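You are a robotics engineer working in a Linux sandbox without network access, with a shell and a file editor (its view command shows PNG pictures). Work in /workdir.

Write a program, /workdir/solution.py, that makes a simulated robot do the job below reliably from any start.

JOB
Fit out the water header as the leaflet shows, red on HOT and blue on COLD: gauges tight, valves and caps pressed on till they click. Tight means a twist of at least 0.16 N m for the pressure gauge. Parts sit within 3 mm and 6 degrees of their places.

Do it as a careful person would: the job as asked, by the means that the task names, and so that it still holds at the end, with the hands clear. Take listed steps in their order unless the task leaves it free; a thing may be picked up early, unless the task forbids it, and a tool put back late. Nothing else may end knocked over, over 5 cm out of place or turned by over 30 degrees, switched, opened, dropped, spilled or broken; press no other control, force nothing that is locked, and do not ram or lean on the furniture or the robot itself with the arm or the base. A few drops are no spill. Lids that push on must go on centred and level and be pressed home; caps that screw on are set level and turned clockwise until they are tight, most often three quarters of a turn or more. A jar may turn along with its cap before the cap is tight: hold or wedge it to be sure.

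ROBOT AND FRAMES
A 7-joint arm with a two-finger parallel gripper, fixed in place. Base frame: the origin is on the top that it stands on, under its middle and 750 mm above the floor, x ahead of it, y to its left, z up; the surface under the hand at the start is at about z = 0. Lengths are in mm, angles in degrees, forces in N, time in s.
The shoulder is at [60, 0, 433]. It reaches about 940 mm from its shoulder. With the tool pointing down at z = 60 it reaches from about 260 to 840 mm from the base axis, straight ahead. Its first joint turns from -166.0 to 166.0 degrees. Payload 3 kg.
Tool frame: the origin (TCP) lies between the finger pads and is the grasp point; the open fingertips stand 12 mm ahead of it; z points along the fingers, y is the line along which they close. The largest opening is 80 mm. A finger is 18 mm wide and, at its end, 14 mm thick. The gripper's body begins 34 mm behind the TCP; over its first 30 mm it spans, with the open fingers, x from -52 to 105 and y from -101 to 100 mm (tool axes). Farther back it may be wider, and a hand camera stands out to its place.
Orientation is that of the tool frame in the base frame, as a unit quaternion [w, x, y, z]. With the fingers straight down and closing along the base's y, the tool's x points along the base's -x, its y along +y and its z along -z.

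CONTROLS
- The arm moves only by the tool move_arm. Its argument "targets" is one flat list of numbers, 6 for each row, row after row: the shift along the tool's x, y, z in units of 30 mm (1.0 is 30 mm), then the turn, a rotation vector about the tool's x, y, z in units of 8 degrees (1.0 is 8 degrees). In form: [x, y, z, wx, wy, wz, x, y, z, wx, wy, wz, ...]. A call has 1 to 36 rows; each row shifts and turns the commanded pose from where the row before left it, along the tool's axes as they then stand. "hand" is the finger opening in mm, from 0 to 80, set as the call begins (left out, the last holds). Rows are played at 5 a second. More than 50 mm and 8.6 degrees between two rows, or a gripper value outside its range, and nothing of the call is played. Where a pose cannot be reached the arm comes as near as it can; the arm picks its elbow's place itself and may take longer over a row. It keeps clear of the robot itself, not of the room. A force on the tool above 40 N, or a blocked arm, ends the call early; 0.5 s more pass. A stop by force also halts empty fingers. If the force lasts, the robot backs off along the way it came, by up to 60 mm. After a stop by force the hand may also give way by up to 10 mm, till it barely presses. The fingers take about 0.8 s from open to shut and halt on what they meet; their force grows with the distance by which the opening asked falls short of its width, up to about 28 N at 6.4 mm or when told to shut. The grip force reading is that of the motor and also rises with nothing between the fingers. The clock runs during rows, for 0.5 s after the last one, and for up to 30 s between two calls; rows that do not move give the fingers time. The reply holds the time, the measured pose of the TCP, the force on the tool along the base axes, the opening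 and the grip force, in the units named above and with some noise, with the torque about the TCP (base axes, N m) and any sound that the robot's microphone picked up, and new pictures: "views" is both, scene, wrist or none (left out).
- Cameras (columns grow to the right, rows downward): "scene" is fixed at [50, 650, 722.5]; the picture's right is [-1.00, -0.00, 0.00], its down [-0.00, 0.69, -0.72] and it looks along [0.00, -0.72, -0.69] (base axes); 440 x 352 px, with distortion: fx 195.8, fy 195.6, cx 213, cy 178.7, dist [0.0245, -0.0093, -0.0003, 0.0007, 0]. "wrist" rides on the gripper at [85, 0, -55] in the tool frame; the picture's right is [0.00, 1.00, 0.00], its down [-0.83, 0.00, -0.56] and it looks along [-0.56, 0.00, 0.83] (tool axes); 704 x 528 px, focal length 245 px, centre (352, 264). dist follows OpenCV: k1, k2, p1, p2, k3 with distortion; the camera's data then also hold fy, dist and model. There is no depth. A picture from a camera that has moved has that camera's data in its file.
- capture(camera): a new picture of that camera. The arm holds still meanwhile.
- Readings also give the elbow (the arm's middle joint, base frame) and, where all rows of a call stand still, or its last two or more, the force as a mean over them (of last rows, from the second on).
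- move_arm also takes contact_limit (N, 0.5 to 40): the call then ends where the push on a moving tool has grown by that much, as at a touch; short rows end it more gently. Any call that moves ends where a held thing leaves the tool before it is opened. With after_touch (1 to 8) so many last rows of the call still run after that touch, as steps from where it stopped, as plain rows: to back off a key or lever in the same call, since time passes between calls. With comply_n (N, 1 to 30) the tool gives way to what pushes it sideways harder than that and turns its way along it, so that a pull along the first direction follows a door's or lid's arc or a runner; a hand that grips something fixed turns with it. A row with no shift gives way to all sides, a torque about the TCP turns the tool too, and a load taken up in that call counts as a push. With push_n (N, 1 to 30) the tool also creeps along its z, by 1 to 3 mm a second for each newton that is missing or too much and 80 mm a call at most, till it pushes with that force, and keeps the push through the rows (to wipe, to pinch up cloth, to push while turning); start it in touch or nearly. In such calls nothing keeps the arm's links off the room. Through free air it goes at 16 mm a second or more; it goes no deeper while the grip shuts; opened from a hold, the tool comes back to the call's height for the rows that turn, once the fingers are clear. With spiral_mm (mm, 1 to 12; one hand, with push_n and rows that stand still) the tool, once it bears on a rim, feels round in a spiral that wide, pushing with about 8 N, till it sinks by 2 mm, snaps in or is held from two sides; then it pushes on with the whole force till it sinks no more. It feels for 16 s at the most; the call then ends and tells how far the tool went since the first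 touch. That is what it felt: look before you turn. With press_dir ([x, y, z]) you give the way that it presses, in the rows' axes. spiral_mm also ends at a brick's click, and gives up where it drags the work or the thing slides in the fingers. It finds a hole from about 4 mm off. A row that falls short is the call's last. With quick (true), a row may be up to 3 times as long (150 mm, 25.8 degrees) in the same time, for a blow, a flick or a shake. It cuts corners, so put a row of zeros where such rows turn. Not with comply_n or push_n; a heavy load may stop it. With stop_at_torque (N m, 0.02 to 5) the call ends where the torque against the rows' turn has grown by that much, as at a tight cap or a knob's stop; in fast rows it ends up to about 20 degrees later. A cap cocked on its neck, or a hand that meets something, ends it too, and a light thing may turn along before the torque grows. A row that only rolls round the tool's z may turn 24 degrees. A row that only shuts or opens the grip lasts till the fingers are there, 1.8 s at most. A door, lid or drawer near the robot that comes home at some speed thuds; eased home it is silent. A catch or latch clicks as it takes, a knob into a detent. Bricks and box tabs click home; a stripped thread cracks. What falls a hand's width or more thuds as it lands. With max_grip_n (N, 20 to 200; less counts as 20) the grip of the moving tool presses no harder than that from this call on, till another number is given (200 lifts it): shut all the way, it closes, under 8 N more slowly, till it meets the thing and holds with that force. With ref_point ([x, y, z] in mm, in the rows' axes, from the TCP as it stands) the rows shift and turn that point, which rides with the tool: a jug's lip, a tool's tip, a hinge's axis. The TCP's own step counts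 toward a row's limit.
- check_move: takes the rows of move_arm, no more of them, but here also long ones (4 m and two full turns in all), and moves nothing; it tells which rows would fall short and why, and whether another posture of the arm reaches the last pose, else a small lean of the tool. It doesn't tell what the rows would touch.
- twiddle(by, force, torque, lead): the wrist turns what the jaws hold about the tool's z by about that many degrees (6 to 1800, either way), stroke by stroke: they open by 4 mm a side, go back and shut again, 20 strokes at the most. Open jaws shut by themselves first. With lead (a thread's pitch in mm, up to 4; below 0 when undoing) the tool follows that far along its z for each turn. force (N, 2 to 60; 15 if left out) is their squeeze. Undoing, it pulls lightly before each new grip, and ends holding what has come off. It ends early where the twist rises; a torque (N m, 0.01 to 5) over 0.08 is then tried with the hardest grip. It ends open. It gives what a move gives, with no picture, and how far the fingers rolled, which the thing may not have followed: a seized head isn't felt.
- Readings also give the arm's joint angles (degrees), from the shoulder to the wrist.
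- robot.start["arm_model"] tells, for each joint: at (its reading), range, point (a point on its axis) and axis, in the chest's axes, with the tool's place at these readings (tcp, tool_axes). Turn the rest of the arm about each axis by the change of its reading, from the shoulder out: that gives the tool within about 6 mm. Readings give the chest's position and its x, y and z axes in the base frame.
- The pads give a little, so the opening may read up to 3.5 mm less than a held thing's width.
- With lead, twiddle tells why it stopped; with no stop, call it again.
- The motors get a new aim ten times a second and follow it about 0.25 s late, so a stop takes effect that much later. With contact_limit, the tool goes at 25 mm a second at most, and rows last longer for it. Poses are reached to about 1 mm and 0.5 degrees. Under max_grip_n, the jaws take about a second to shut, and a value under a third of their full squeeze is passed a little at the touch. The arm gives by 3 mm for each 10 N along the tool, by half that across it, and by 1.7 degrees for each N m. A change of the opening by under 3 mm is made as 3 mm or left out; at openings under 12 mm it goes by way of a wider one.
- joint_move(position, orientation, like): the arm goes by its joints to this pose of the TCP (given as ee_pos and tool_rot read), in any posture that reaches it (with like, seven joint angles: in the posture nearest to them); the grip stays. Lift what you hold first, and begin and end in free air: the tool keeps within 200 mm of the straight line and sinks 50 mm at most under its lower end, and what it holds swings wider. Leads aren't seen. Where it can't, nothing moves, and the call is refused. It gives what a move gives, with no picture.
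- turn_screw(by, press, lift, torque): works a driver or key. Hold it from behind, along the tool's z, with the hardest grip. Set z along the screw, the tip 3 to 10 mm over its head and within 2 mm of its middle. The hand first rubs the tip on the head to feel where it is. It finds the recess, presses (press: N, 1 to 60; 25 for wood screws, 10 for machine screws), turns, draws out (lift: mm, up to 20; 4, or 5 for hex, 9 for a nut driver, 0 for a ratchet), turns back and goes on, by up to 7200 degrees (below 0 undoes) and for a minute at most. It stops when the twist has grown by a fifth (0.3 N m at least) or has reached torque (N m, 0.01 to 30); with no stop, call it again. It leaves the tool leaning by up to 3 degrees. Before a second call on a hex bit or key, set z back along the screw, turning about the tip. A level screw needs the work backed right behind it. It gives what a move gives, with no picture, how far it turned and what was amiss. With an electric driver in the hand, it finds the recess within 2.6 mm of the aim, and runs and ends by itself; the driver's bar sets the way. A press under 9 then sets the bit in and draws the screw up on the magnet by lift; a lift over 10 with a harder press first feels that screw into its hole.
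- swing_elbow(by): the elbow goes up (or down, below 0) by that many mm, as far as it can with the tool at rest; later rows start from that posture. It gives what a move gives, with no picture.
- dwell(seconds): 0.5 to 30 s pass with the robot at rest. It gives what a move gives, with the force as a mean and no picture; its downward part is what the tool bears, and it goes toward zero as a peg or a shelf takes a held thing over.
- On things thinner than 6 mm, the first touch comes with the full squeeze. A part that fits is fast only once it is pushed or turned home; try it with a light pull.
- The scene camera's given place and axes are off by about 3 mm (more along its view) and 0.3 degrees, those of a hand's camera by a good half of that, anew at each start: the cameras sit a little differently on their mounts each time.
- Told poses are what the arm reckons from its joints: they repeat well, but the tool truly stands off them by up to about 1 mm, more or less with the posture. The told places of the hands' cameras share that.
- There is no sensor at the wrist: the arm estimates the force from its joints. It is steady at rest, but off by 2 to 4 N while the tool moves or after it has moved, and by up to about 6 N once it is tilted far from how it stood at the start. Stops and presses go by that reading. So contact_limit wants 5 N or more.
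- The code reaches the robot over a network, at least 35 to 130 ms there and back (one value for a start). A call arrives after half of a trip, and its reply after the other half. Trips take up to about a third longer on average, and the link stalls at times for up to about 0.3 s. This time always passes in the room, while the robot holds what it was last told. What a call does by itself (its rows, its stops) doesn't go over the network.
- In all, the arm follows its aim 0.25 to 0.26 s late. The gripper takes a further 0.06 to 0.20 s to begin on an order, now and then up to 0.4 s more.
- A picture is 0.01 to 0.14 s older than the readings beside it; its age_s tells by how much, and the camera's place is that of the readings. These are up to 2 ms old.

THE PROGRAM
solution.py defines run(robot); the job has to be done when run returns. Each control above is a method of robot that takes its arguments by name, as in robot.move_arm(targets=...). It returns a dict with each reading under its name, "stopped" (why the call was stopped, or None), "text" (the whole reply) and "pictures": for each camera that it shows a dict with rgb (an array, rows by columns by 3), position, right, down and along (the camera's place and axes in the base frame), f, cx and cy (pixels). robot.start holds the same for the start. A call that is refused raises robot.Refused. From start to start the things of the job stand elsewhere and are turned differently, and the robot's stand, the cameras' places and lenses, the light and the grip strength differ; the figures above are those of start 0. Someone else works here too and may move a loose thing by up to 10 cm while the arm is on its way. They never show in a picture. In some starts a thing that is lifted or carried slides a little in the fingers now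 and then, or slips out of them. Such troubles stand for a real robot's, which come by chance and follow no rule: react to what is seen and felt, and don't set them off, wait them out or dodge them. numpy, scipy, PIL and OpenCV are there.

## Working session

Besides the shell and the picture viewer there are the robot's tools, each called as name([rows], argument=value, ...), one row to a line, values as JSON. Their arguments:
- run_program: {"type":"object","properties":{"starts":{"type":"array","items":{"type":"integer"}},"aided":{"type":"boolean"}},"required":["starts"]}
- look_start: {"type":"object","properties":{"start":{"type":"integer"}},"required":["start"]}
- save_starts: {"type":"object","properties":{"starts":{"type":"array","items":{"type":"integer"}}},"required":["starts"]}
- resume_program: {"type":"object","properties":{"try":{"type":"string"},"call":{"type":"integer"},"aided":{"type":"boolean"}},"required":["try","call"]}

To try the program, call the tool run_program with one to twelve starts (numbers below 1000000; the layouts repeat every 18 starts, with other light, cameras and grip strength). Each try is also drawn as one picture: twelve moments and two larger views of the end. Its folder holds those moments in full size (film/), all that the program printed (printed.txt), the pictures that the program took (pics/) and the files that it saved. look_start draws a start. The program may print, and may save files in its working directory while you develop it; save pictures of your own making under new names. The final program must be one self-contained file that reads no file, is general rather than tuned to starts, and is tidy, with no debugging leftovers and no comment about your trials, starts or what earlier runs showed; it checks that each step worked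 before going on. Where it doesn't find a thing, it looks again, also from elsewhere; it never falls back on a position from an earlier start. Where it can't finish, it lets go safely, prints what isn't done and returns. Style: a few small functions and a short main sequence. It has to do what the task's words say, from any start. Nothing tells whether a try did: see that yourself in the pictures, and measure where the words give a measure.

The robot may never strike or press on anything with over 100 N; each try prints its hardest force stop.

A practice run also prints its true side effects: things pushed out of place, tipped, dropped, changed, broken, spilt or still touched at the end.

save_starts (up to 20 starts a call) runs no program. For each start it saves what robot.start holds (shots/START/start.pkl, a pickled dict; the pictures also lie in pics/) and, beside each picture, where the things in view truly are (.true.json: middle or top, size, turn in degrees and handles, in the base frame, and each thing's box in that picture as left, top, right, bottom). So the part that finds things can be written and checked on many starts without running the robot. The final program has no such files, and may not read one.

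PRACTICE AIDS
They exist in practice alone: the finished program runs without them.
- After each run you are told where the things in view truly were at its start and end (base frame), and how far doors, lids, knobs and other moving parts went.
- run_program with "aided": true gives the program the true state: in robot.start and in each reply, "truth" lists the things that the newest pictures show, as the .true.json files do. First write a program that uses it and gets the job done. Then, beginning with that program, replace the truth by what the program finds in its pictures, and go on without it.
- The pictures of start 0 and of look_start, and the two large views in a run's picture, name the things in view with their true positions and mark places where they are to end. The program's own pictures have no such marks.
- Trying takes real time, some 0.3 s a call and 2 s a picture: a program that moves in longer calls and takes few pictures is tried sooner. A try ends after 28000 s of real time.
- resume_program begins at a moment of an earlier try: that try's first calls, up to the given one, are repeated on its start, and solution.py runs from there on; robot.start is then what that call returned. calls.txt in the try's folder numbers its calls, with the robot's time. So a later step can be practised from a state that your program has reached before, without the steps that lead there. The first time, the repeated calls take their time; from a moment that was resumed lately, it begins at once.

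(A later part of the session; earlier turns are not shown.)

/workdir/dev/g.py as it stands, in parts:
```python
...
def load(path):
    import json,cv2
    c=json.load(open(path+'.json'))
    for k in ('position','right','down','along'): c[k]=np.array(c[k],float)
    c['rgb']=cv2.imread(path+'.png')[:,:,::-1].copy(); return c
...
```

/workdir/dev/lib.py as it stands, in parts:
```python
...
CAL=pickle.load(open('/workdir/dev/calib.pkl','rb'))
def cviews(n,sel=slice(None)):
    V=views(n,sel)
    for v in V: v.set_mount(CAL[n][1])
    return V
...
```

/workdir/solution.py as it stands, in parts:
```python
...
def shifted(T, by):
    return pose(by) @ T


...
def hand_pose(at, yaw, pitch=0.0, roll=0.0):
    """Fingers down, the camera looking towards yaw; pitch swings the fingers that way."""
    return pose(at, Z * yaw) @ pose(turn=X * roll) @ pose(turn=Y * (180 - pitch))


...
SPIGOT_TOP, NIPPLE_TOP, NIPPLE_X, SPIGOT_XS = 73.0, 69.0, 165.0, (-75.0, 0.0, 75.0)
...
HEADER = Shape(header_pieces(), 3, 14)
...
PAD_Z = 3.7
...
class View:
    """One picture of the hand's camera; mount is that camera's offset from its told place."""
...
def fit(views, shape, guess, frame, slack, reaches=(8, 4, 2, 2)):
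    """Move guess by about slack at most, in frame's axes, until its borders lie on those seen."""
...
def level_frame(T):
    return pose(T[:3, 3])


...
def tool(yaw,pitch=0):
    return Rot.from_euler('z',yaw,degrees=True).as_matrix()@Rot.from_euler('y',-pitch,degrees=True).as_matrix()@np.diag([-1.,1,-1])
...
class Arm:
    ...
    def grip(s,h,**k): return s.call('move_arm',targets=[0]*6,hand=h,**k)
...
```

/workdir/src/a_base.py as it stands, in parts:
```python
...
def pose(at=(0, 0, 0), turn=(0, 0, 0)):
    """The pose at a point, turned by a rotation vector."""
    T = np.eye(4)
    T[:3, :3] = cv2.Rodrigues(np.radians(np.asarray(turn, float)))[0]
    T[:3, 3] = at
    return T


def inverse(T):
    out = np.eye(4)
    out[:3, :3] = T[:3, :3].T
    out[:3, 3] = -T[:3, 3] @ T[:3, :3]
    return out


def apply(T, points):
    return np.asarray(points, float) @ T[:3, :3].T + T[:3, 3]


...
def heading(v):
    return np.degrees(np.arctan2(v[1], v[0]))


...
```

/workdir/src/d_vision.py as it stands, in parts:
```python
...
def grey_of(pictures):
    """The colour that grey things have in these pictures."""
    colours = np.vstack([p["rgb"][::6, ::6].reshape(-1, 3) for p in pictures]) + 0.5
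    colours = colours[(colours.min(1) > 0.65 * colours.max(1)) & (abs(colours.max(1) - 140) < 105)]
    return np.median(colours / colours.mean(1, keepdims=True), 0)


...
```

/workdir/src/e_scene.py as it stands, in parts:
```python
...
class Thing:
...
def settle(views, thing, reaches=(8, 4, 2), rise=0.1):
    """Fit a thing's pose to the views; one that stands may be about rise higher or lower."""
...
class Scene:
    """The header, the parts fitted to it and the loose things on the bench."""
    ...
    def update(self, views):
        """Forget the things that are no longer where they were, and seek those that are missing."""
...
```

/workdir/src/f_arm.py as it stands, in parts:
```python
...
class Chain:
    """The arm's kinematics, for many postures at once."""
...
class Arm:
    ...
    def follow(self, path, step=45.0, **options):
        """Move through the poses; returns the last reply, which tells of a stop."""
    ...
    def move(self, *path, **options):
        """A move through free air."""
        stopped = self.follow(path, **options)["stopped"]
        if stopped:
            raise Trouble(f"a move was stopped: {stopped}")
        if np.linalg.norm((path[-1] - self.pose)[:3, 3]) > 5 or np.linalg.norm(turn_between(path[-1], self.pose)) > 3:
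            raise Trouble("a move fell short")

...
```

View /workdir/start0/pics/000_scene.png

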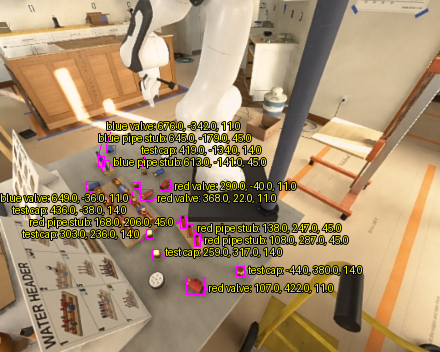

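View /workdir/start0/pics/000_wrist.png

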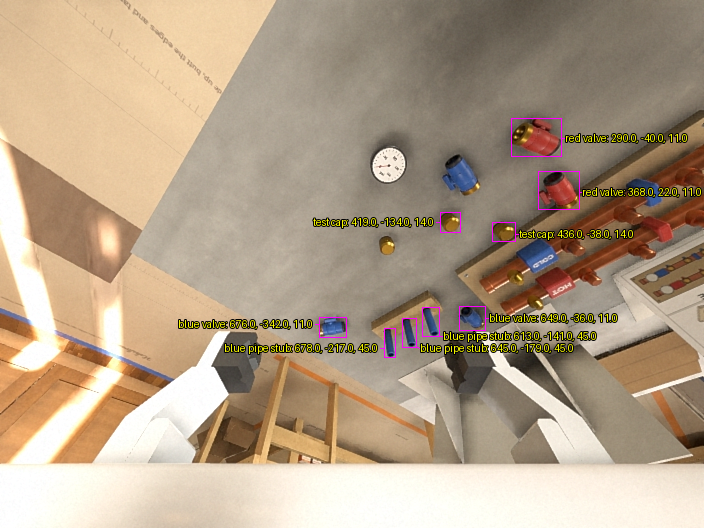

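```bash
cd /workdir; cat dev/collect.py | head -80; cat dev/base.py | head -80; ls runs; python3 -c "
import pickle;s=pickle.load(open('shots/0/start.pkl','rb'));print(s['arm_model']);print(s['text'])"
```

```text
def run(robot):
    a=Arm(robot); a.say=lambda t:0
    S=np.array([60,0,0.]); V=[]
    def snap(): return View(robot.capture(camera='wrist')['pictures']['wrist'],80)
    th0=np.degrees(np.arctan2(a.p[1],a.p[0]-60))
    a.go([a.p[0],a.p[1],420])
    for th in np.linspace(th0,-75,5): a.go(S+dirv(th)*450+Z*400,tool(th,-15))
    for th in (-75,-37.5,0,37.5,75,112.5):
        a.go(S+dirv(th)*450+Z*400,tool(th,-15)); V.append(snap())
    T=find_header(V); H=heading(T[:,1]); print(T[:3,3],H)
    p=apply(T,(50,0,0)); th=heading(p-S)
    for t in np.linspace(112.5,th,4): a.go(S+dirv(t)*450+Z*400,tool(t,-15))
    a.go(apply(T,(50,0,170)),tool(H))
    for dy in (0,-90,0,90):
        a.go(a.p,tool(H+dy)); a.call('dwell',seconds=.5)
        if dy or len(V)==6: V.append(snap())
    for x,y,z in ((0,-20,125),(130,-20,125),(-60,30,140)):
        a.go(apply(T,(x,y,z)),tool(H)); a.call('dwell',seconds=.5); snap()
import numpy as np, cv2, pickle
from scipy.spatial.transform import Rotation as Rot
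np.set_printoptions(precision=2,suppress=True)
CAM=np.array([85,0,-55.]); 
def quat2R(q): return Rot.from_quat([q[1],q[2],q[3],q[0]]).as_matrix()
def R2quat(R):
    q=Rot.from_matrix(R).as_quat(); return [q[3],q[0],q[1],q[2]]
def tool(yaw,pitch=0):
    return Rot.from_euler('z',yaw,degrees=True).as_matrix()@Rot.from_euler('y',-pitch,degrees=True).as_matrix()@np.diag([-1.,1,-1])
def dirv(a): return np.array([np.cos(np.radians(a)),np.sin(np.radians(a)),0])
Z=np.array([0,0,1.])
class Arm:
    def __init__(s,robot):
        s.r=robot; s.last=robot.start; s.sync()
    def sync(s): s.p=np.array(s.last['ee_pos'],float); s.R=quat2R(s.last['tool_rot'])
    def rows(s,p,R,step=45,turn=8):
        rv=Rot.from_matrix(s.R.T@R).as_rotvec(degrees=True)
        n=max(1,int(np.ceil(max(np.linalg.norm(p-s.p)/step,np.linalg.norm(rv)/turn))))
        out=[];Rc=s.R
        for i in range(n):
            out.append(list(Rc.T@(p-s.p)/n/30)+list(rv/n/8))
            Rc=Rc@Rot.from_rotvec(rv/n,degrees=True).as_matrix()
        return out
    def say(s,tag):
        l=s.last
        print(tag,'t',l['time_s'],'p',l['ee_pos'],'F',l['wrist_force'],'T',l['wrist_torque'],'gap',l['finger_gap'],l['finger_force'],'j',np.round(l['joint angles']).astype(int),(l['stopped'] or '')[:60],{k:v for k,v in l.items() if k not in KNOWN and not k.startswith('stopped in')})
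    def go(s,p,R=None,step=45,turn=8,**k):
        p=np.array(p,float); R=s.R if R is None else R
        rows=s.rows(p,R,step,turn)
        while rows:
            part,rows=rows[:36],rows[36:]
            s.last=s.r.move_arm(targets=[float(x) for r in part for x in r],**k)
            if s.last['stopped']: break
        s.sync()
        s.say(f'go err {s.p-p} {np.degrees(Rot.from_matrix(s.R.T@R).magnitude()):.2f}')
        if not s.last['stopped'] and np.linalg.norm(s.p-p)<1.5 and 'push_n' not in k: s.p,s.R=p,R
        return s.last
    def call(s,name,**k):
        s.last=getattr(s.r,name)(**k); s.say(name); (s.sync() if name=='twiddle' or 'push_n' in k else 0); return s.last
    def grip(s,h,**k): return s.call('move_arm',targets=[0]*6,hand=h,**k)
    def shot(s):
        s.last=s.r.capture(camera='wrist'); return s.last['pictures']['wrist']
    def truth(s,name,near):
        t=s.last['truth']; t=t['things'] if isinstance(t,dict) else t
        for x in t:
            if name in x['name'] and np.linalg.norm(np.array(x['centre'][:2])-near[:2])<50: print('   TRUE',{k:v for k,v in x.items() if k!='box'})
KNOWN={'time_s','ee_pos','tool_rot','wrist_force','wrist_torque','finger_gap','finger_force','joint angles','elbow','chest position','chest axes','stopped','text','pictures','truth',"joints allow a turn about the tool's z of"}
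002_start1
003_start1
004_start1
005_start1
006_start1
007_start1
008_start0
008_start1
008_start2
008_start3
008_start4
008_start5
009_start0
009_start1
009_start2
009_start3
009_start4
009_start5
009_start6
009_start7
009_start8
010_start10
010_start11
010_start12
010_start13
010_start14
010_start15
010_start16
010_start17
010_start9
{'at': [-46.73, -17.02, -0.84, 152.54, -0.35, 44.51, -47.3], 'range': [[-164.0, 164.0], [-99.0, 99.0], [-164.0, 164.0], [6.0, 174.0], [-164.0, 164.0], [-33.0, 179.0], [-209.0, 119.0]], 'point': [[60.0, 0.0, 0.0], [60.0, 0.0, 0.0], [-3.4, 67.4, 302.2], [49.8, 9.1, 326.3], [271.9, -232.2, 110.2], [271.9, -232.2, 110.2], [331.6, -296.8, 3.2]], 'axis': [[0.0, 0.0, 1.0], [0.7281, 0.6855, 0.0], [-0.2007, 0.2132, 0.9562], [0.7376, 0.6753, 0.0043], [0.4754, -0.5148, -0.7134], [0.7346, 0.6785, 0.0], [-0.0003, 0.0003, -1.0]], 'slides': [False, False, False, False, False, False, False], 'tcp': [331.5, -296.7, -96.8], 'tool_axes': [[-1.0, -0.0004, 0.0003], [-0.0004, 1.0, 0.0003], [-0.0003, 0.0003, -1.0]]}
time_s: 0.0
ee_pos: [331.7, -296.8, 336.1]
tool_rot: [0.0, 0.0, 1.0, 0.0]
wrist_force: [0.0, 0.0, 0.0]
wrist_torque: [0.0, 0.0, 0.0]
finger_gap: 80.0
finger_force: 0.1
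joint angles: [-46.7, -17.0, -0.8, 152.5, -0.3, 44.5, -47.3]
elbow: [50.1, 8.8, 759.1]
chest position: [-0.0, -0.2, 433.0]
chest axes: [[1.0, 0.0002, 0.0], [-0.0002, 1.0, 0.0], [0.0, 0.0, 1.0]]
```

```bash
cd /workdir; cat > dev/t18.py <<'E'
exec(open('/workdir/dev/lib.py').read())
n=int(sys.argv[1])
V=cviews(n,slice(1,10)); S=Scene(CAL[n][0]); S.update(V[:6])
for t in S.loose: print(t.kind.name,t.centre,round(t.tilt),round(heading(t.pose[:,2])),t.pose[:3,0], apply(inverse(S.header),t.centre))
pickle.dump([(t.kind.name,t.pose) for t in S.loose],open(f'/workdir/dev/things{n}.pkl','wb'))
print(CAL[n])
E
OMP_NUM_THREADS=1 python3 dev/t18.py 1; cat runs/007_start1/printed.txt | cut -c1-220 | head -60
```

```text
red valve [295.52 359.35  14.33] 90 -71 [ 0.85  0.29 -0.44] [-245.82   23.01   14.33]
red valve [346.62  62.99  14.31] 90 -74 [ 0.86  0.25 -0.45] [   0.02 -150.21   14.31]
red valve [266.93 459.43  14.18] 90 108 [-0.85 -0.28 -0.45] [-336.85   73.48   14.18]
blue valve [ 446.65 -252.3    14.31] 90 -1 [ 0.01  0.91 -0.42] [ 293.83 -302.16   14.31]
blue valve [331.28 -40.53  14.04] 89 -66 [ 0.83  0.37 -0.42] [  62.45 -234.2    14.04]
blue valve [ 734.83 -275.34   14.65] 90 98 [-0.91 -0.13 -0.39] [ 513.73 -114.49   14.65]
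cap [ 350.03 -115.85   13.56] 0 75 [ 1.    0.06 -0.  ] [ 129.   -274.15   13.56]
cap [376.85 327.52  13.51] 0 57 [ 1.    0.06 -0.  ] [-165.83   58.08   13.51]
cap [ 547.34 -232.99   13.59] 0 117 [1.   0.02 0.  ] [ 351.3  -217.27   13.59]
cap [300.39 113.13  13.54] 0 -139 [ 1.   -0.07  0.  ] [ -68.12 -147.49   13.54]
cap [148.43 310.67  13.57] 0 111 [0.99 0.13 0.  ] [-315.28 -115.48   13.57]
cap [ 542.74 -397.     13.56] 0 -176 [ 1.   -0.03  0.  ] [ 464.12 -336.39   13.56]
gauge [ 77.72 380.6   19.35] 0 -28 [ 1.   -0.01 -0.  ] [-414.73 -116.12   19.35]
gauge [756.86 -34.38  19.4 ] 0 -164 [ 1.   -0.01  0.  ] [358.77  71.33  19.4 ]
rack [254.69 234.44  12.05] 0 80 [-0.34  0.94 -0.  ] [-186.26  -94.14   12.05]
rack [ 662.36 -120.01   12.15] 0 17 [-0.97  0.24  0.  ] [352.6  -56.04  12.15]
red stub [238.62 280.75  40.01] 0 -137 [0.99 0.13 0.  ] [-230.39  -72.79   40.01]
red stub [271.9  187.33  40.  ] 0 152 [ 1.   -0.02  0.  ] [-140.76 -115.24   40.  ]
red stub [254.92 234.49  40.  ] 0 140 [1.   0.05 0.  ] [-186.14  -93.94   40.  ]
blue stub [ 613.83 -108.32   40.01] 0 -149 [1.   0.06 0.  ] [310.05 -82.13  40.01]
blue stub [ 662.02 -119.99   40.02] 0 -72 [ 0.99 -0.1  -0.  ] [352.35 -56.26  40.02]
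blue stub [ 710.57 -132.12   40.02] 0 -67 [ 1.    0.02 -0.  ] [395.23 -30.48  40.02]
(array([[  0.71,   0.71,   0.  , 452.91],
       [ -0.71,   0.71,   0.  , 169.13],
       [  0.  ,   0.  ,   1.  ,   0.  ],
       [  0.  ,   0.  ,   0.  ,   1.  ]]), array([[ 1.  ,  0.  ,  0.  , -0.88],
       [-0.  ,  1.  , -0.  ,  0.73],
       [-0.  ,  0.  ,  1.  , -2.4 ],
       [ 0.  ,  0.  ,  0.  ,  1.  ]]))
go err [-0.6 -0.4 -0.8] 0.36 t 2.2 p [249.4, 379.6, 249.2] F [0.6, -0.3, 2.6] T [-0.09, -0.03, 0.12] gap 69.8 0.0 j [ 56  -1   8 152   0  29   3]  {}
go err [-0.2 -0.6 -1.2] 0.32 t 3.9 p [77.8, 380.4, 118.8] F [0.8, 0.9, 3.0] T [-0.13, 0.03, 0.29] gap 69.8 0.1 j [ 81  20   3 156 -16   4  39]  {}
go err [-0.1  0.2 -0.2] 0.15 t 5.0 p [77.9, 381.2, 59.8] F [-1.3, -0.9, 2.4] T [0.0, -0.13, -0.01] gap 69.8 0.0 j [ 86  32  -2 151 -16  -4  40]  {}
go err [ 0.4  0.3 -0.6] 0.15 t 6.1 p [78.4, 381.3, 31.4] F [-0.5, -0.4, 2.0] T [-0.2, -0.11, 0.08] gap 69.8 0.1 j [ 88  38  -3 149 -16  -7  40]  {}
move_arm t 7.8 p [78.3, 381.1, 31.3] F [-0.7, -0.2, 1.9] T [-0.17, -0.16, 0.08] gap 49.1 31.4 j [ 88  38  -4 149 -16  -7  40]  {'mean force': [-0.69, -0.38, 2.11]}
go err [-0.2 -0.9 -0.7] 0.15 t 9.2 p [77.8, 380.1, 179.3] F [0.4, -0.3, 0.7] T [-0.04, 0.2, 0.11] gap 49.1 31.4 j [ 73   7  13 159  -7  14  32]  {}
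go err [-0.1  1.  -0.3] 0.12 t 11.9 p [329.9, 301.0, 199.7] F [-0.6, -1.7, 1.5] T [0.24, -0.02, 0.08] gap 49.1 30.7 j [ 49   5   0 156   0  19   3]  {}
go err [ 0.18 -0.08 -0.5 ] 0.17 t 14.1 p [599.3, 83.1, 129.5] F [-0.6, 1.7, -0.8] T [-0.33, 0.01, 0.06] gap 49.1 31.4 j [ 16  32  -6 126   9  23 -43]  {}
go err [ 0.78 -0.08 -0.8 ] 0.12 t 15.8 p [599.9, 83.1, 102.2] F [-0.4, 1.4, -0.2] T [-0.13, -0.15, 0.1] gap 49.1 30.8 j [ 15  36  -5 125   9  20 -43]  {}
go err [ 0.38 -0.18 11.9 ] 0.12 t 17.9 p [599.5, 83.0, 91.9] F [0.0, 2.2, 0.7] T [-0.33, -0.03, 0.0] gap 49.1 31.3 j [ 15  37  -5 124   9  19 -43] stopped in row 7: the force on the tool changed by as much a {}
twiddle t 61.2 p [599.1, 82.6, 89.3] F [-0.4, 1.0, -1.0] T [-0.28, 0.0, -0.03] gap 74.5 0.0 j [ 40  43 -27 121  44  26 113]  {'mean force': [-0.36, 1.17, -1.07], 'fingers rolled': 720.0, 'strokes': 5}
time_s: 61.2
ee_pos: [599.1, 82.6, 89.3]
tool_rot: [0.0, 0.924, 0.382, -0.001]
wrist_force: [-0.4, 1.0, -1.0]
mean force: [-0.36, 1.17, -1.07]
wrist_torque: [-0.28, 0.0, -0.03]
finger_gap: 74.5
finger_force: 0.0
joint angles: [40.2, 42.8, -27.1, 121.1, 44.4, 26.2, 113.4]
elbow: [289.9, 144.9, 614.9]
chest position: [-0.0, 0.0, 433.0]
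chest axes: [[1.0, 0.0, 0.0], [0.0, 1.0, 0.0], [0.0, 0.0, 1.0]]
fingers rolled: 720.0
strokes: 5
twiddle t 99.5 p [599.3, 82.8, 87.8] F [-0.1, -0.9, 1.3] T [0.12, 0.02, 0.01] gap 74.9 0.0 j [ 28  40 -16 123  27  22  63] the twist at the wrist rose to the torque asked for {'mean force': [-0.09, -0.86, 1.52], 'fingers
time_s: 99.5
ee_pos: [599.3, 82.8, 87.8]
tool_rot: [0.0, 0.596, 0.803, -0.006]
wrist_force: [-0.1, -0.9, 1.3]
mean force: [-0.09, -0.86, 1.52]
wrist_torque: [0.12, 0.02, 0.01]
finger_gap: 74.9
finger_force: 0.0
joint angles: [27.6, 39.5, -15.7, 122.6, 26.6, 21.7, 63.3]
elbow: [302.9, 101.9, 625.9]
chest position: [-0.0, 0.0, 433.0]
chest axes: [[1.0, 0.0, 0.0], [0.0, 1.0, 0.0], [0.0, 0.0, 1.0]]
fingers rolled: 313.0
strokes: 4
stopped: the twist at the wrist rose to the torque asked for
twiddle t 112.6 p [599.2, 83.1, 87.4] F [-2.0, 0.7, 0.2] T [-0.13, -0.2, 0.13] gap 74.9 0.0 j [ 28  40 -16 123  28  21  66] the twist at the wrist rose to the torque asked for {'mean force': [-1.93, 0.81, 0.3], 'fingers 
time_s: 112.6
ee_pos: [599.2, 83.1, 87.4]
tool_rot: [0.0, 0.618, 0.786, -0.002]
wrist_force: [-2.0, 0.7, 0.2]
mean force: [-1.93, 0.81, 0.3]
wrist_torque: [-0.13, -0.2, 0.13]
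finger_gap: 74.9
finger_force: 0.0
joint angles: [27.8, 39.5, -15.8, 122.6, 27.9, 21.4, 65.6]
elbow: [302.9, 101.9, 625.9]
chest position: [-0.0, 0.0, 433.0]
chest axes: [[1.0, 0.0, 0.0], [0.0, 1.0, 0.0], [0.0, 0.0, 1.0]]
fingers rolled: 2.0
strokes: 2
stopped: the twist at the wrist rose to the torque asked for
go err [-0.32  0.12  0.2 ] 0.14 t 116.5 p [598.8, 83.3, 180.2] F [-0.5, -1.1, 0.4] T [0.02, -0.01, -0.06] gap 69.8 0.0 j [  4  24   4 128  -4  28 -34]  {}
go err [-1.1  0.4 -0.1] 0.42 t 118.3 p [518.9, -99.6, 199.9] F [-2.0, 0.5, -0.1] T [-0.12, -0.1, 0.11] gap 43.7 0.1 j [ -4  13  -8 144   5  24 -14]  {}
go err [-1.05 -0.01  0.08] 0.37 t 120.1 p [468.4, -251.1, 78.7] F [-0.3, 0.2, 1.8] T [-0.19, -0.28, -0.18] gap 43.7 0.0 j [-11  50 -15 103  -5  70 -20]  {}
```

```bash
cd /workdir; cat > dev/exp_common.py <<'E'

import pickle
np.set_printoptions(precision=2,suppress=True,linewidth=200)
HEAD,MOUNT=pickle.load(open('/workdir/dev/calib.pkl','rb'))[1]
TH=pickle.load(open('/workdir/dev/things1.pkl','rb'))
KNOWN={'time_s','ee_pos','tool_rot','wrist_force','wrist_torque','finger_gap','finger_force','joint angles','elbow','chest position','chest axes','stopped','text','pictures','truth',"joints allow a turn about the tool's z of"}
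START=pickle.load(open('/workdir/shots/1/start.pkl','rb'))
GREY=grey_of([START['pictures']['wrist']])
class XArm(Arm):
    def __init__(s,robot):
        s.robot,s.chain,s.readings=robot,Chain(START),dict(robot.start); s.aim=s.pose; s.n=0
    def call(s,control,aim=None,**o):
        l=Arm.call(s,control,aim,**o); s.n+=1
        if control!='capture':
            print(s.n,control,{k:v for k,v in o.items() if k!='targets'},'t',l['time_s'],'hp',apply(inverse(HEAD),l['ee_pos']),'F',l['wrist_force'],'T',l['wrist_torque'],'gap',l['finger_gap'],(l['stopped'] or ''),{k:v for k,v in l.items() if k not in KNOWN and not k.startswith('stopped in')})
        return l
    def look(s):
        return View(s.call('capture',camera='wrist')['pictures']['wrist'],s.gap,GREY,MOUNT)
def inhand(a,kind,grasp,slack=(1.5,0.5,0.7,1,2,5)):
    v=a.look(); g=v.tool@grasp
    T=fit([v],kind.shape,g,v.tool,slack)
    G=inverse(v.tool)@T
    print('   inhand',G[:3,3],G[:3,2],'was',grasp[:3,3], 'foot in header',apply(inverse(HEAD),T[:3,3]))
    return G,v
def site(a,v):
    T=fit([v],HEADER,HEAD,level_frame(HEAD),(1,1,0.3,0.01,0.01,0.05),(3,2,2))
    print('   header seen',(inverse(HEAD)@T)[:3,3]); return T
E
cat > dev/exp1.py <<'E'
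def run(robot):
    a=XArm(robot); kind=VALVES[BLUE]; V=TH[3][1]; yaw=heading(V[:,2])
    g=hand_pose((0,0,0),yaw,-45); p=apply(V,(0,0,49)); p[2]=16
    g[:3,3]=p-PAD_Z*g[:3,2]
    a.move(shifted(g,Z*120),hand=44.)
    a.move(shifted(g,Z*30)); a.move(g,step=10); a.grip(0)
    G=inverse(a.pose)@V
    a.move(shifted(g,Z*100))
    spot=np.array([480,-150,0.]); th=-15
    s=hand_pose((0,0,0),th+90,45); U=s@G; s=shifted(s,spot-U[:3,3])
    a.move(shifted(s,Z*60)); a.move(shifted(s,Z*6)); a.follow([shifted(s,-Z*4)],step=2,contact_limit=5)
    U=a.pose@G; print('U',U)
    a.grip(44); a.move(a.aim@pose(-Z*60))
    U=pose((U[0,3],U[1,3],0),Z*heading(U[:,0]))
    v=a.look(); U=settle([v],Thing(kind,U)).pose; print('U',U)
    g=hand_pose(apply(U,(0,0,52.2)),heading(U[:,0])+180)
    a.move(shifted(g,Z*40)); v=a.look(); U=settle([v],Thing(kind,U)).pose; print('U',U)
    g=hand_pose(apply(U,(0,0,52.2)),heading(U[:,0])+180)
    a.move(g,step=10); G=inverse(a.pose)@U; a.grip(0)
    a.move(shifted(g,Z*140))
    G,v=inhand(a,kind,G)
    target=HEAD@pose((0,-42,SPIGOT_TOP+10),Z*-90)
    a.move(shifted(target@inverse(G),Z*50)); a.move(target@inverse(G)); a.call('dwell',seconds=.5)
    G,v=inhand(a,kind,G); site(a,v)
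    pickle.dump(G,open('G.pkl','wb')); print(G.tolist())
E
cat src/*.py dev/exp_common.py dev/exp1.py > solution.py
```

```text
(no output)
```

run_program(starts=[1])

```text
start 1: the program crashed; ended at 7 s after 3 calls; force stops 1, the hardest at 40 N; side effects: none; picture: runs/011_start1/film.png
truly, at the start (base frame, mm): red pipe stub middle [271.0, 188.0, 45.0], turned -70.0 degrees; red pipe stub middle [255.0, 235.0, 45.0], turned -70.0 degrees; red pipe stub middle [238.0, 282.0, 45.0], turned -70.0 degrees; blue pipe stub middle [614.0, -107.0, 45.0], turned -14.0 degrees; blue pipe stub middle [662.0, -119.0, 45.0], turned -14.0 degrees; blue pipe stub middle [711.0, -131.0, 45.0], turned -14.0 degrees; red valve middle [351.0, 65.0, 11.0], turned 16.0 degrees; test cap middle [148.0, 311.0, 14.0], turned -118.0 degrees; red valve middle [261.0, 459.0, 11.0], turned -163.0 degrees; test cap middle [300.0, 113.0, 14.0], turned 69.0 degrees; red valve middle [300.0, 361.0, 11.0], turned 19.0 degrees; test cap middle [377.0, 329.0, 14.0], turned 15.0 degrees; blue valve middle [447.0, -246.0, 11.0], turned 88.0 degrees; test cap middle [544.0, -397.0, 14.0], turned -176.0 degrees; blue valve middle [731.0, -274.0, 11.0], turned -173.0 degrees; test cap middle [350.0, -115.0, 14.0], turned 81.0 degrees
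truly, at the end (base frame, mm): red pipe stub middle [271.0, 188.0, 45.0], turned -70.0 degrees; red pipe stub middle [255.0, 235.0, 45.0], turned -70.0 degrees; red pipe stub middle [238.0, 282.0, 45.0], turned -70.0 degrees; red valve middle [351.0, 65.0, 11.0], turned 16.0 degrees; test cap middle [148.0, 311.0, 14.0], turned -118.0 degrees; red valve middle [261.0, 459.0, 11.0], turned -163.0 degrees; test cap middle [300.0, 113.0, 14.0], turned 69.0 degrees; red valve middle [300.0, 361.0, 11.0], turned 19.0 degrees; test cap middle [377.0, 329.0, 14.0], turned 15.0 degrees; blue valve middle [447.0, -246.0, 11.0], turned 88.0 degrees; test cap middle [544.0, -397.0, 14.0], turned -176.0 degrees; blue valve middle [731.0, -274.0, 11.0], turned -173.0 degrees; test cap middle [350.0, -115.0, 14.0], turned 81.0 degrees; blue valve middle [336.0, -38.0, 11.0], turned 23.0 degrees; pressure gauge middle [78.0, 381.0, 19.0], turned -50.0 degrees; pressure gauge middle [757.0, -33.0, 19.0], turned 46.0 degrees
1 move_arm {'hand': 44.0} t 3.8 hp [ 310.54 -286.84  138.2 ] F [0.5, -0.2, 1.3] T [-0.13, -0.19, -0.07] gap 44.1  {}
2 move_arm {} t 5.2 hp [ 310.54 -286.28   48.6 ] F [-1.5, -0.4, 1.6] T [-0.19, -0.24, -0.13] gap 44.1  {}
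3 move_arm {} t 6.6 hp [ 311.88 -285.5    23.8 ] F [-0.6, -0.5, 0.3] T [-0.18, -0.22, -0.09] gap 44.1 stopped in row 4: the force on the tool passed its limit at 40 N (the readings are from after the stop); the commanded pose is now the measured one {'stops so far': '1, the hardest at 40 N'}
Traceback (most recent call last):
  File "solution.py", line 805, in run
    a.move(shifted(g,Z*30)); a.move(g,step=10); a.grip(0)
                             ~~~~~~^^^^^^^^^^^
  File "solution.py", line 766, in move
    raise Trouble(f"a move was stopped: {stopped}")
<run_path>.Trouble: a move was stopped: stopped in row 4: the force on the tool passed its limit at 40 N (the readings are from after the stop); the commanded pose is now the measured one
```

```bash
cd /workdir; ls runs/011_start1 runs/011_start1/film; grep -v '^[a-z_ ]*:' runs/007_start1/printed.txt | cut -c1-200 | sed -n 14,40p
```

```text
runs/011_start1:
calls.txt
film
film.png
pics
printed.txt
solution.py

runs/011_start1/film:
00_0s.png
01_0s.png
02_0s.png
03_5s.png
04_5s.png
05_5s.png
06_5s.png
07_5s.png
08_5s.png
09_7s.png
10_7s.png
11_7s.png
go err [-0.32  0.12  0.2 ] 0.14 t 116.5 p [598.8, 83.3, 180.2] F [-0.5, -1.1, 0.4] T [0.02, -0.01, -0.06] gap 69.8 0.0 j [  4  24   4 128  -4  28 -34]  {}
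go err [-1.1  0.4 -0.1] 0.42 t 118.3 p [518.9, -99.6, 199.9] F [-2.0, 0.5, -0.1] T [-0.12, -0.1, 0.11] gap 43.7 0.1 j [ -4  13  -8 144   5  24 -14]  {}
go err [-1.05 -0.01  0.08] 0.37 t 120.1 p [468.4, -251.1, 78.7] F [-0.3, 0.2, 1.8] T [-0.19, -0.28, -0.18] gap 43.7 0.0 j [-11  50 -15 103  -5  70 -20]  {}
go err [ 0.65 -0.91  3.98] 1.57 t 121.6 p [470.1, -252.0, 22.6] F [-3.1, 1.2, 15.9] T [-0.15, -1.16, 0.14] gap 43.7 0.0 j [-13  57 -14 100  -4  65 -19]  {}
move_arm t 122.9 p [469.9, -251.8, 22.1] F [-3.0, 0.9, 14.4] T [-0.03, -1.22, 0.06] gap 25.0 31.2 j [-13  57 -14 100  -4  65 -19]  {'mean force': [-2.76, 0.65, 14.61]}
go err [ 0.95  1.99 -4.22] 1.65 t 124.2 p [470.4, -249.1, 114.4] F [0.1, 0.7, -0.6] T [-0.18, -0.05, -0.16] gap 25.0 30.6 j [-11  45 -15 105  -6  73 -20]  {}
go err [ 0.18 -0.2  -1.13] 0.20 t 128.4 p [338.5, -342.2, 121.4] F [1.4, 1.1, 1.3] T [-0.24, 0.17, 0.09] gap 25.0 30.5 j [ -88   33   24  132   39   46 -150]  {}
go err [ 0.38 -0.9  -0.93] 0.20 t 130.2 p [338.7, -342.9, 59.6] F [0.7, 1.0, 1.3] T [-0.24, 0.24, 0.07] gap 25.0 30.8 j [ -87   44   22  127   38   41 -153]  {}
go err [ 0.78 -0.7   5.27] 0.20 t 132.0 p [339.1, -342.7, 51.8] F [0.2, 0.8, 3.6] T [-0.45, 0.24, 0.01] gap 25.0 31.3 j [ -87   45   22  126   38   40 -153] stopped in row 6: the force on the tool cha
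move_arm t 133.3 p [338.6, -342.4, 51.8] F [0.7, 1.1, 3.3] T [-0.38, 0.24, 0.13] gap 49.9 0.0 j [ -87   45   22  127   38   40 -153]  {'mean force': [0.54, 1.07, 3.43]}
go err [-0.9  0.7  0.1] 0.11 t 134.4 p [338.2, -342.0, 121.9] F [0.3, 2.3, 0.3] T [-0.14, 0.14, -0.1] gap 49.9 0.0 j [ -88   33   24  132   39   46 -150]  {}
   TRUE {'name': 'blue valve', 'centre': [341.0, -333.0, 29.0], 'size': [28.0, 38.0, 57.0], 'yaw': -155.0, 'tilt': 0, 'foot_top_z': [0.0, 57.0]}
go err [-1.3 -0.2  0.5] 0.24 t 137.1 p [338.7, -340.2, 110.5] F [-0.9, 0.5, 2.4] T [-0.05, -0.15, 0.09] gap 49.9 0.1 j [-33  26 -12 144  29  11 -62]  {}
   TRUE {'name': 'blue valve', 'centre': [341.0, -333.0, 29.0], 'size': [28.0, 38.0, 57.0], 'yaw': -155.0, 'tilt': 0, 'foot_top_z': [0.0, 57.0]}
go err [-0.9  0.3 -0.3] 0.13 t 138.0 p [339.1, -339.7, 79.7] F [-0.2, 2.7, 2.5] T [-0.42, 0.17, -0.08] gap 49.9 0.0 j [-37  32  -8 142  32   8 -65]  {}
go err [-0.6 -0.2  0.5] 0.02 t 139.1 p [339.4, -340.2, 53.5] F [0.3, -0.3, 2.4] T [-0.09, 0.02, -0.06] gap 49.9 0.2 j [-40  37  -4 140  33   5 -66]  {}
move_arm t 140.3 p [339.3, -340.1, 53.5] F [0.2, -0.5, 2.3] T [-0.09, 0.03, -0.07] gap 24.2 31.5 j [-40  37  -4 140  33   5 -66]  {'mean force': [0.42, -0.37, 2.36]}
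go err [-1.6  0.4 -0.1] 0.17 t 141.6 p [338.4, -339.6, 179.9] F [2.1, 0.1, 0.0] T [-0.14, 0.32, -0.07] gap 24.2 31.1 j [-23  14 -24 148  17  20 -53]  {}
go err [0.7 0.4 0.4] 0.16 t 143.4 p [450.7, -99.6, 180.4] F [-0.5, 2.4, 0.7] T [-0.3, -0.07, 0.07] gap 24.2 31.3 j [  2   9 -15 155   8  16 -20]  {}
go err [ 0.65 -0.05  0.7 ] 0.27 t 145.2 p [423.6, 140.1, 150.7] F [0.0, 0.6, -1.2] T [-0.08, -0.03, 0.0] gap 24.2 30.6 j [ 20  13   0 157  -2  10 -23]  {}
go err [ 0.35 -0.25  1.3 ] 0.21 t 146.1 p [423.3, 139.9, 127.3] F [-0.5, 1.5, 0.2] T [-0.35, -0.13, 0.18] gap 24.2 30.9 j [ 21  18   0 156   0   6 -24]  {}
go err [ 1.05  0.05 35.8 ] 0.35 t 147.4 p [424.0, 140.2, 125.8] F [0.0, 0.7, 1.5] T [-0.05, 0.11, 0.02] gap 23.8 31.0 j [ 22  19   0 155   0   6 -24] stopped in row 3: the force on the tool changed by
   TRUE {'name': 'blue valve', 'centre': [420.0, 141.0, 102.0], 'size': [28.0, 38.0, 57.0], 'yaw': -83.0, 'tilt': 0, 'foot_top_z': [73.0, 130.0]}
move_arm t 149.1 p [425.3, 140.2, 125.6] F [-0.1, 1.5, 10.5] T [-0.04, 0.2, -0.06] gap 23.8 31.0 j [ 21  19   0 155   0   6 -24]  {'mean force': [-0.13, 1.03, 8.35]}
move_arm t 150.7 p [425.8, 140.5, 125.5] F [1.2, 0.3, 14.8] T [-0.11, 0.08, 0.07] gap 23.8 31.0 j [ 21  19   0 155   0   6 -24]  {'mean force': [0.93, 0.68, 14.07]}
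move_arm t 152.3 p [427.5, 141.3, 124.6] F [2.1, 3.2, 18.6] T [-0.03, 0.13, -0.03] gap 23.8 30.9 j [ 21  19   0 155   0   5 -24]  {'mean force': [1.7, 2.24, 17.98]}
move_arm t 153.9 p [429.0, 142.0, 124.1] F [4.8, 3.5, 25.2] T [0.01, 0.14, 0.11] gap 23.8 30.7 j [ 20  20   1 155   0   5 -24]  {'mean force': [3.77, 3.35, 23.28]}
```

View /workdir/runs/011_start1/film.png

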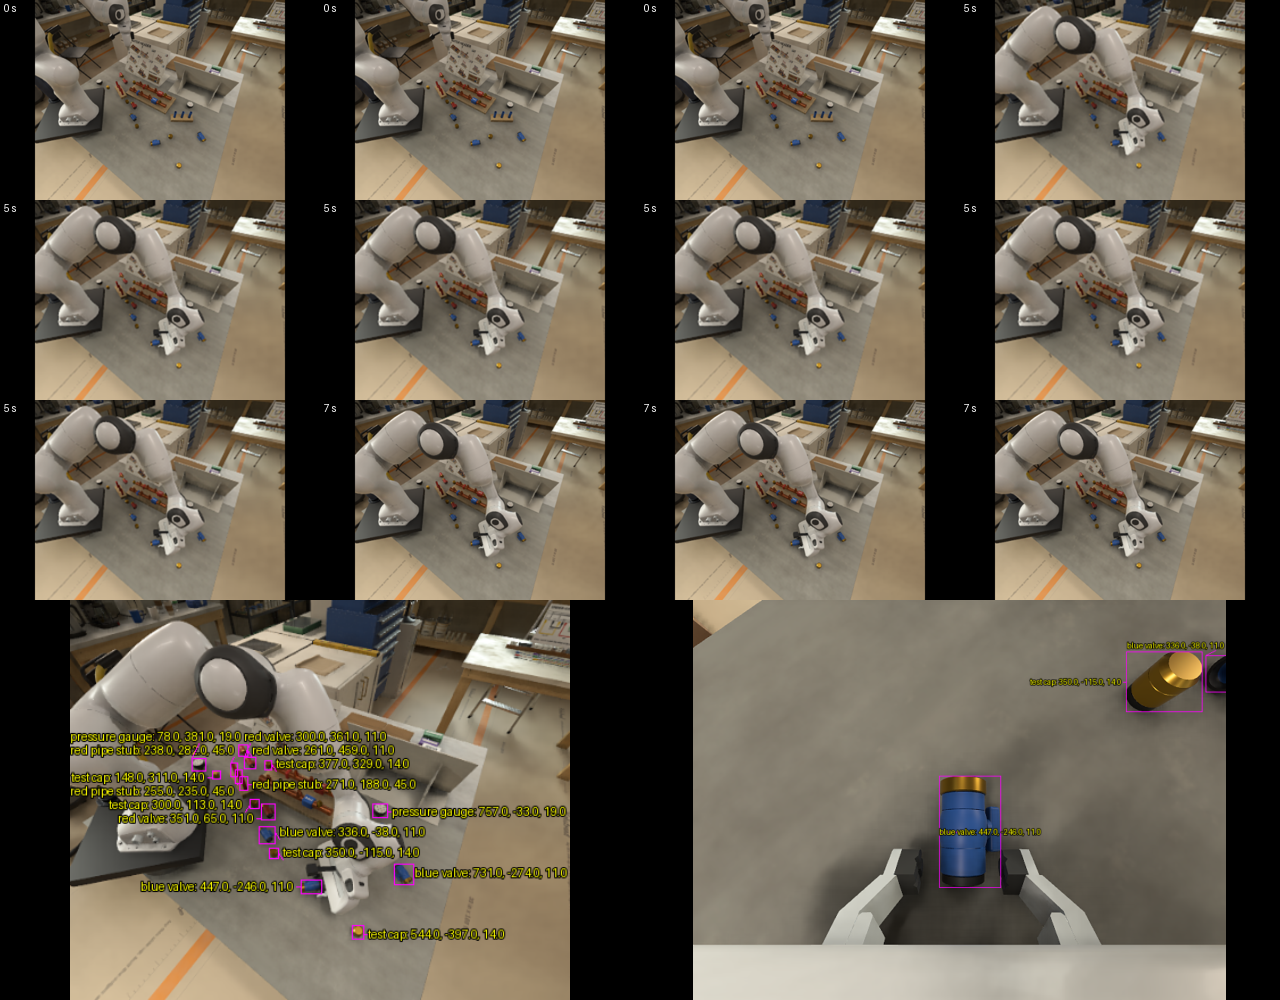

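```bash
cd /workdir; sed -i 's/p\[2\]=16/p[2]=21.5/' dev/exp1.py; sed -i 's/a.move(g,step=10); a.grip(0)$/a.follow([g],step=5,contact_limit=8); a.grip(0)/' dev/exp1.py; cat src/*.py dev/exp_common.py dev/exp1.py > solution.py
```

```text
(no output)
```

run_program(starts=[1])

```text
start 1: the program crashed; ended at 9 s after 5 calls; force stops 0; side effects: none; picture: runs/012_start1/film.png
truly, at the start (base frame, mm): red pipe stub middle [271.0, 188.0, 45.0], turned -70.0 degrees; red pipe stub middle [255.0, 235.0, 45.0], turned -70.0 degrees; red pipe stub middle [238.0, 282.0, 45.0], turned -70.0 degrees; blue pipe stub middle [614.0, -107.0, 45.0], turned -14.0 degrees; blue pipe stub middle [662.0, -119.0, 45.0], turned -14.0 degrees; blue pipe stub middle [711.0, -131.0, 45.0], turned -14.0 degrees; red valve middle [351.0, 65.0, 11.0], turned 16.0 degrees; test cap middle [148.0, 311.0, 14.0], turned -118.0 degrees; red valve middle [261.0, 459.0, 11.0], turned -163.0 degrees; test cap middle [300.0, 113.0, 14.0], turned 69.0 degrees; red valve middle [300.0, 361.0, 11.0], turned 19.0 degrees; test cap middle [377.0, 329.0, 14.0], turned 15.0 degrees; blue valve middle [447.0, -246.0, 11.0], turned 88.0 degrees; test cap middle [544.0, -397.0, 14.0], turned -176.0 degrees; blue valve middle [731.0, -274.0, 11.0], turned -173.0 degrees; test cap middle [350.0, -115.0, 14.0], turned 81.0 degrees
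truly, at the end (base frame, mm): red pipe stub middle [271.0, 188.0, 45.0], turned -70.0 degrees; red pipe stub middle [255.0, 235.0, 45.0], turned -70.0 degrees; red pipe stub middle [238.0, 282.0, 45.0], turned -70.0 degrees; red valve middle [351.0, 65.0, 11.0], turned 16.0 degrees; test cap middle [148.0, 311.0, 14.0], turned -118.0 degrees; red valve middle [261.0, 459.0, 11.0], turned -163.0 degrees; test cap middle [300.0, 113.0, 14.0], turned 69.0 degrees; red valve middle [300.0, 361.0, 11.0], turned 19.0 degrees; test cap middle [377.0, 329.0, 14.0], turned 15.0 degrees; blue valve middle [445.0, -246.0, 11.0], turned 89.0 degrees; test cap middle [544.0, -397.0, 14.0], turned -176.0 degrees; blue valve middle [731.0, -274.0, 11.0], turned -173.0 degrees; test cap middle [350.0, -115.0, 14.0], turned 81.0 degrees; blue valve middle [336.0, -38.0, 11.0], turned 23.0 degrees; test cap middle [548.0, -232.0, 13.0], turned -118.0 degrees; pressure gauge middle [78.0, 381.0, 19.0], turned -50.0 degrees
1 move_arm {'hand': 44.0} t 3.9 hp [ 310.26 -286.56  143.9 ] F [0.3, -0.2, 1.3] T [-0.25, -0.21, -0.01] gap 44.1  {}
2 move_arm {} t 5.3 hp [ 310.11 -286.14   54.  ] F [-1.0, -0.8, 0.9] T [-0.12, -0.22, -0.04] gap 44.1  {}
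3 move_arm {'contact_limit': 8} t 7.2 hp [ 311.17 -285.92   30.8 ] F [0.2, 0.1, 0.0] T [-0.22, -0.07, 0.0] gap 44.1 stopped in row 7: the force on the tool changed by as much as was asked; the commanded pose now lies on the row's line, as far along as the tool got {}
4 move_arm {'hand': 0.0} t 8.4 hp [ 311.25 -285.99   31.2 ] F [-0.2, -0.2, 1.4] T [-0.21, -0.04, 0.0] gap 21.1  {'mean force': [-0.04, -0.03, 0.59]}
5 move_arm {} t 9.4 hp [ 310.4  -286.42   85.8 ] F [0.2, 0.9, 0.8] T [-0.2, 0.03, -0.05] gap 0.0 stopped in row 2: the held thing left the tool; the commanded pose is now the measured one {}
Traceback (most recent call last):
  File "solution.py", line 807, in run
    a.move(shifted(g,Z*100))
    ~~~~~~^^^^^^^^^^^^^^^^^^
  File "solution.py", line 766, in move
    raise Trouble(f"a move was stopped: {stopped}")
<run_path>.Trouble: a move was stopped: stopped in row 2: the held thing left the tool; the commanded pose is now the measured one
```

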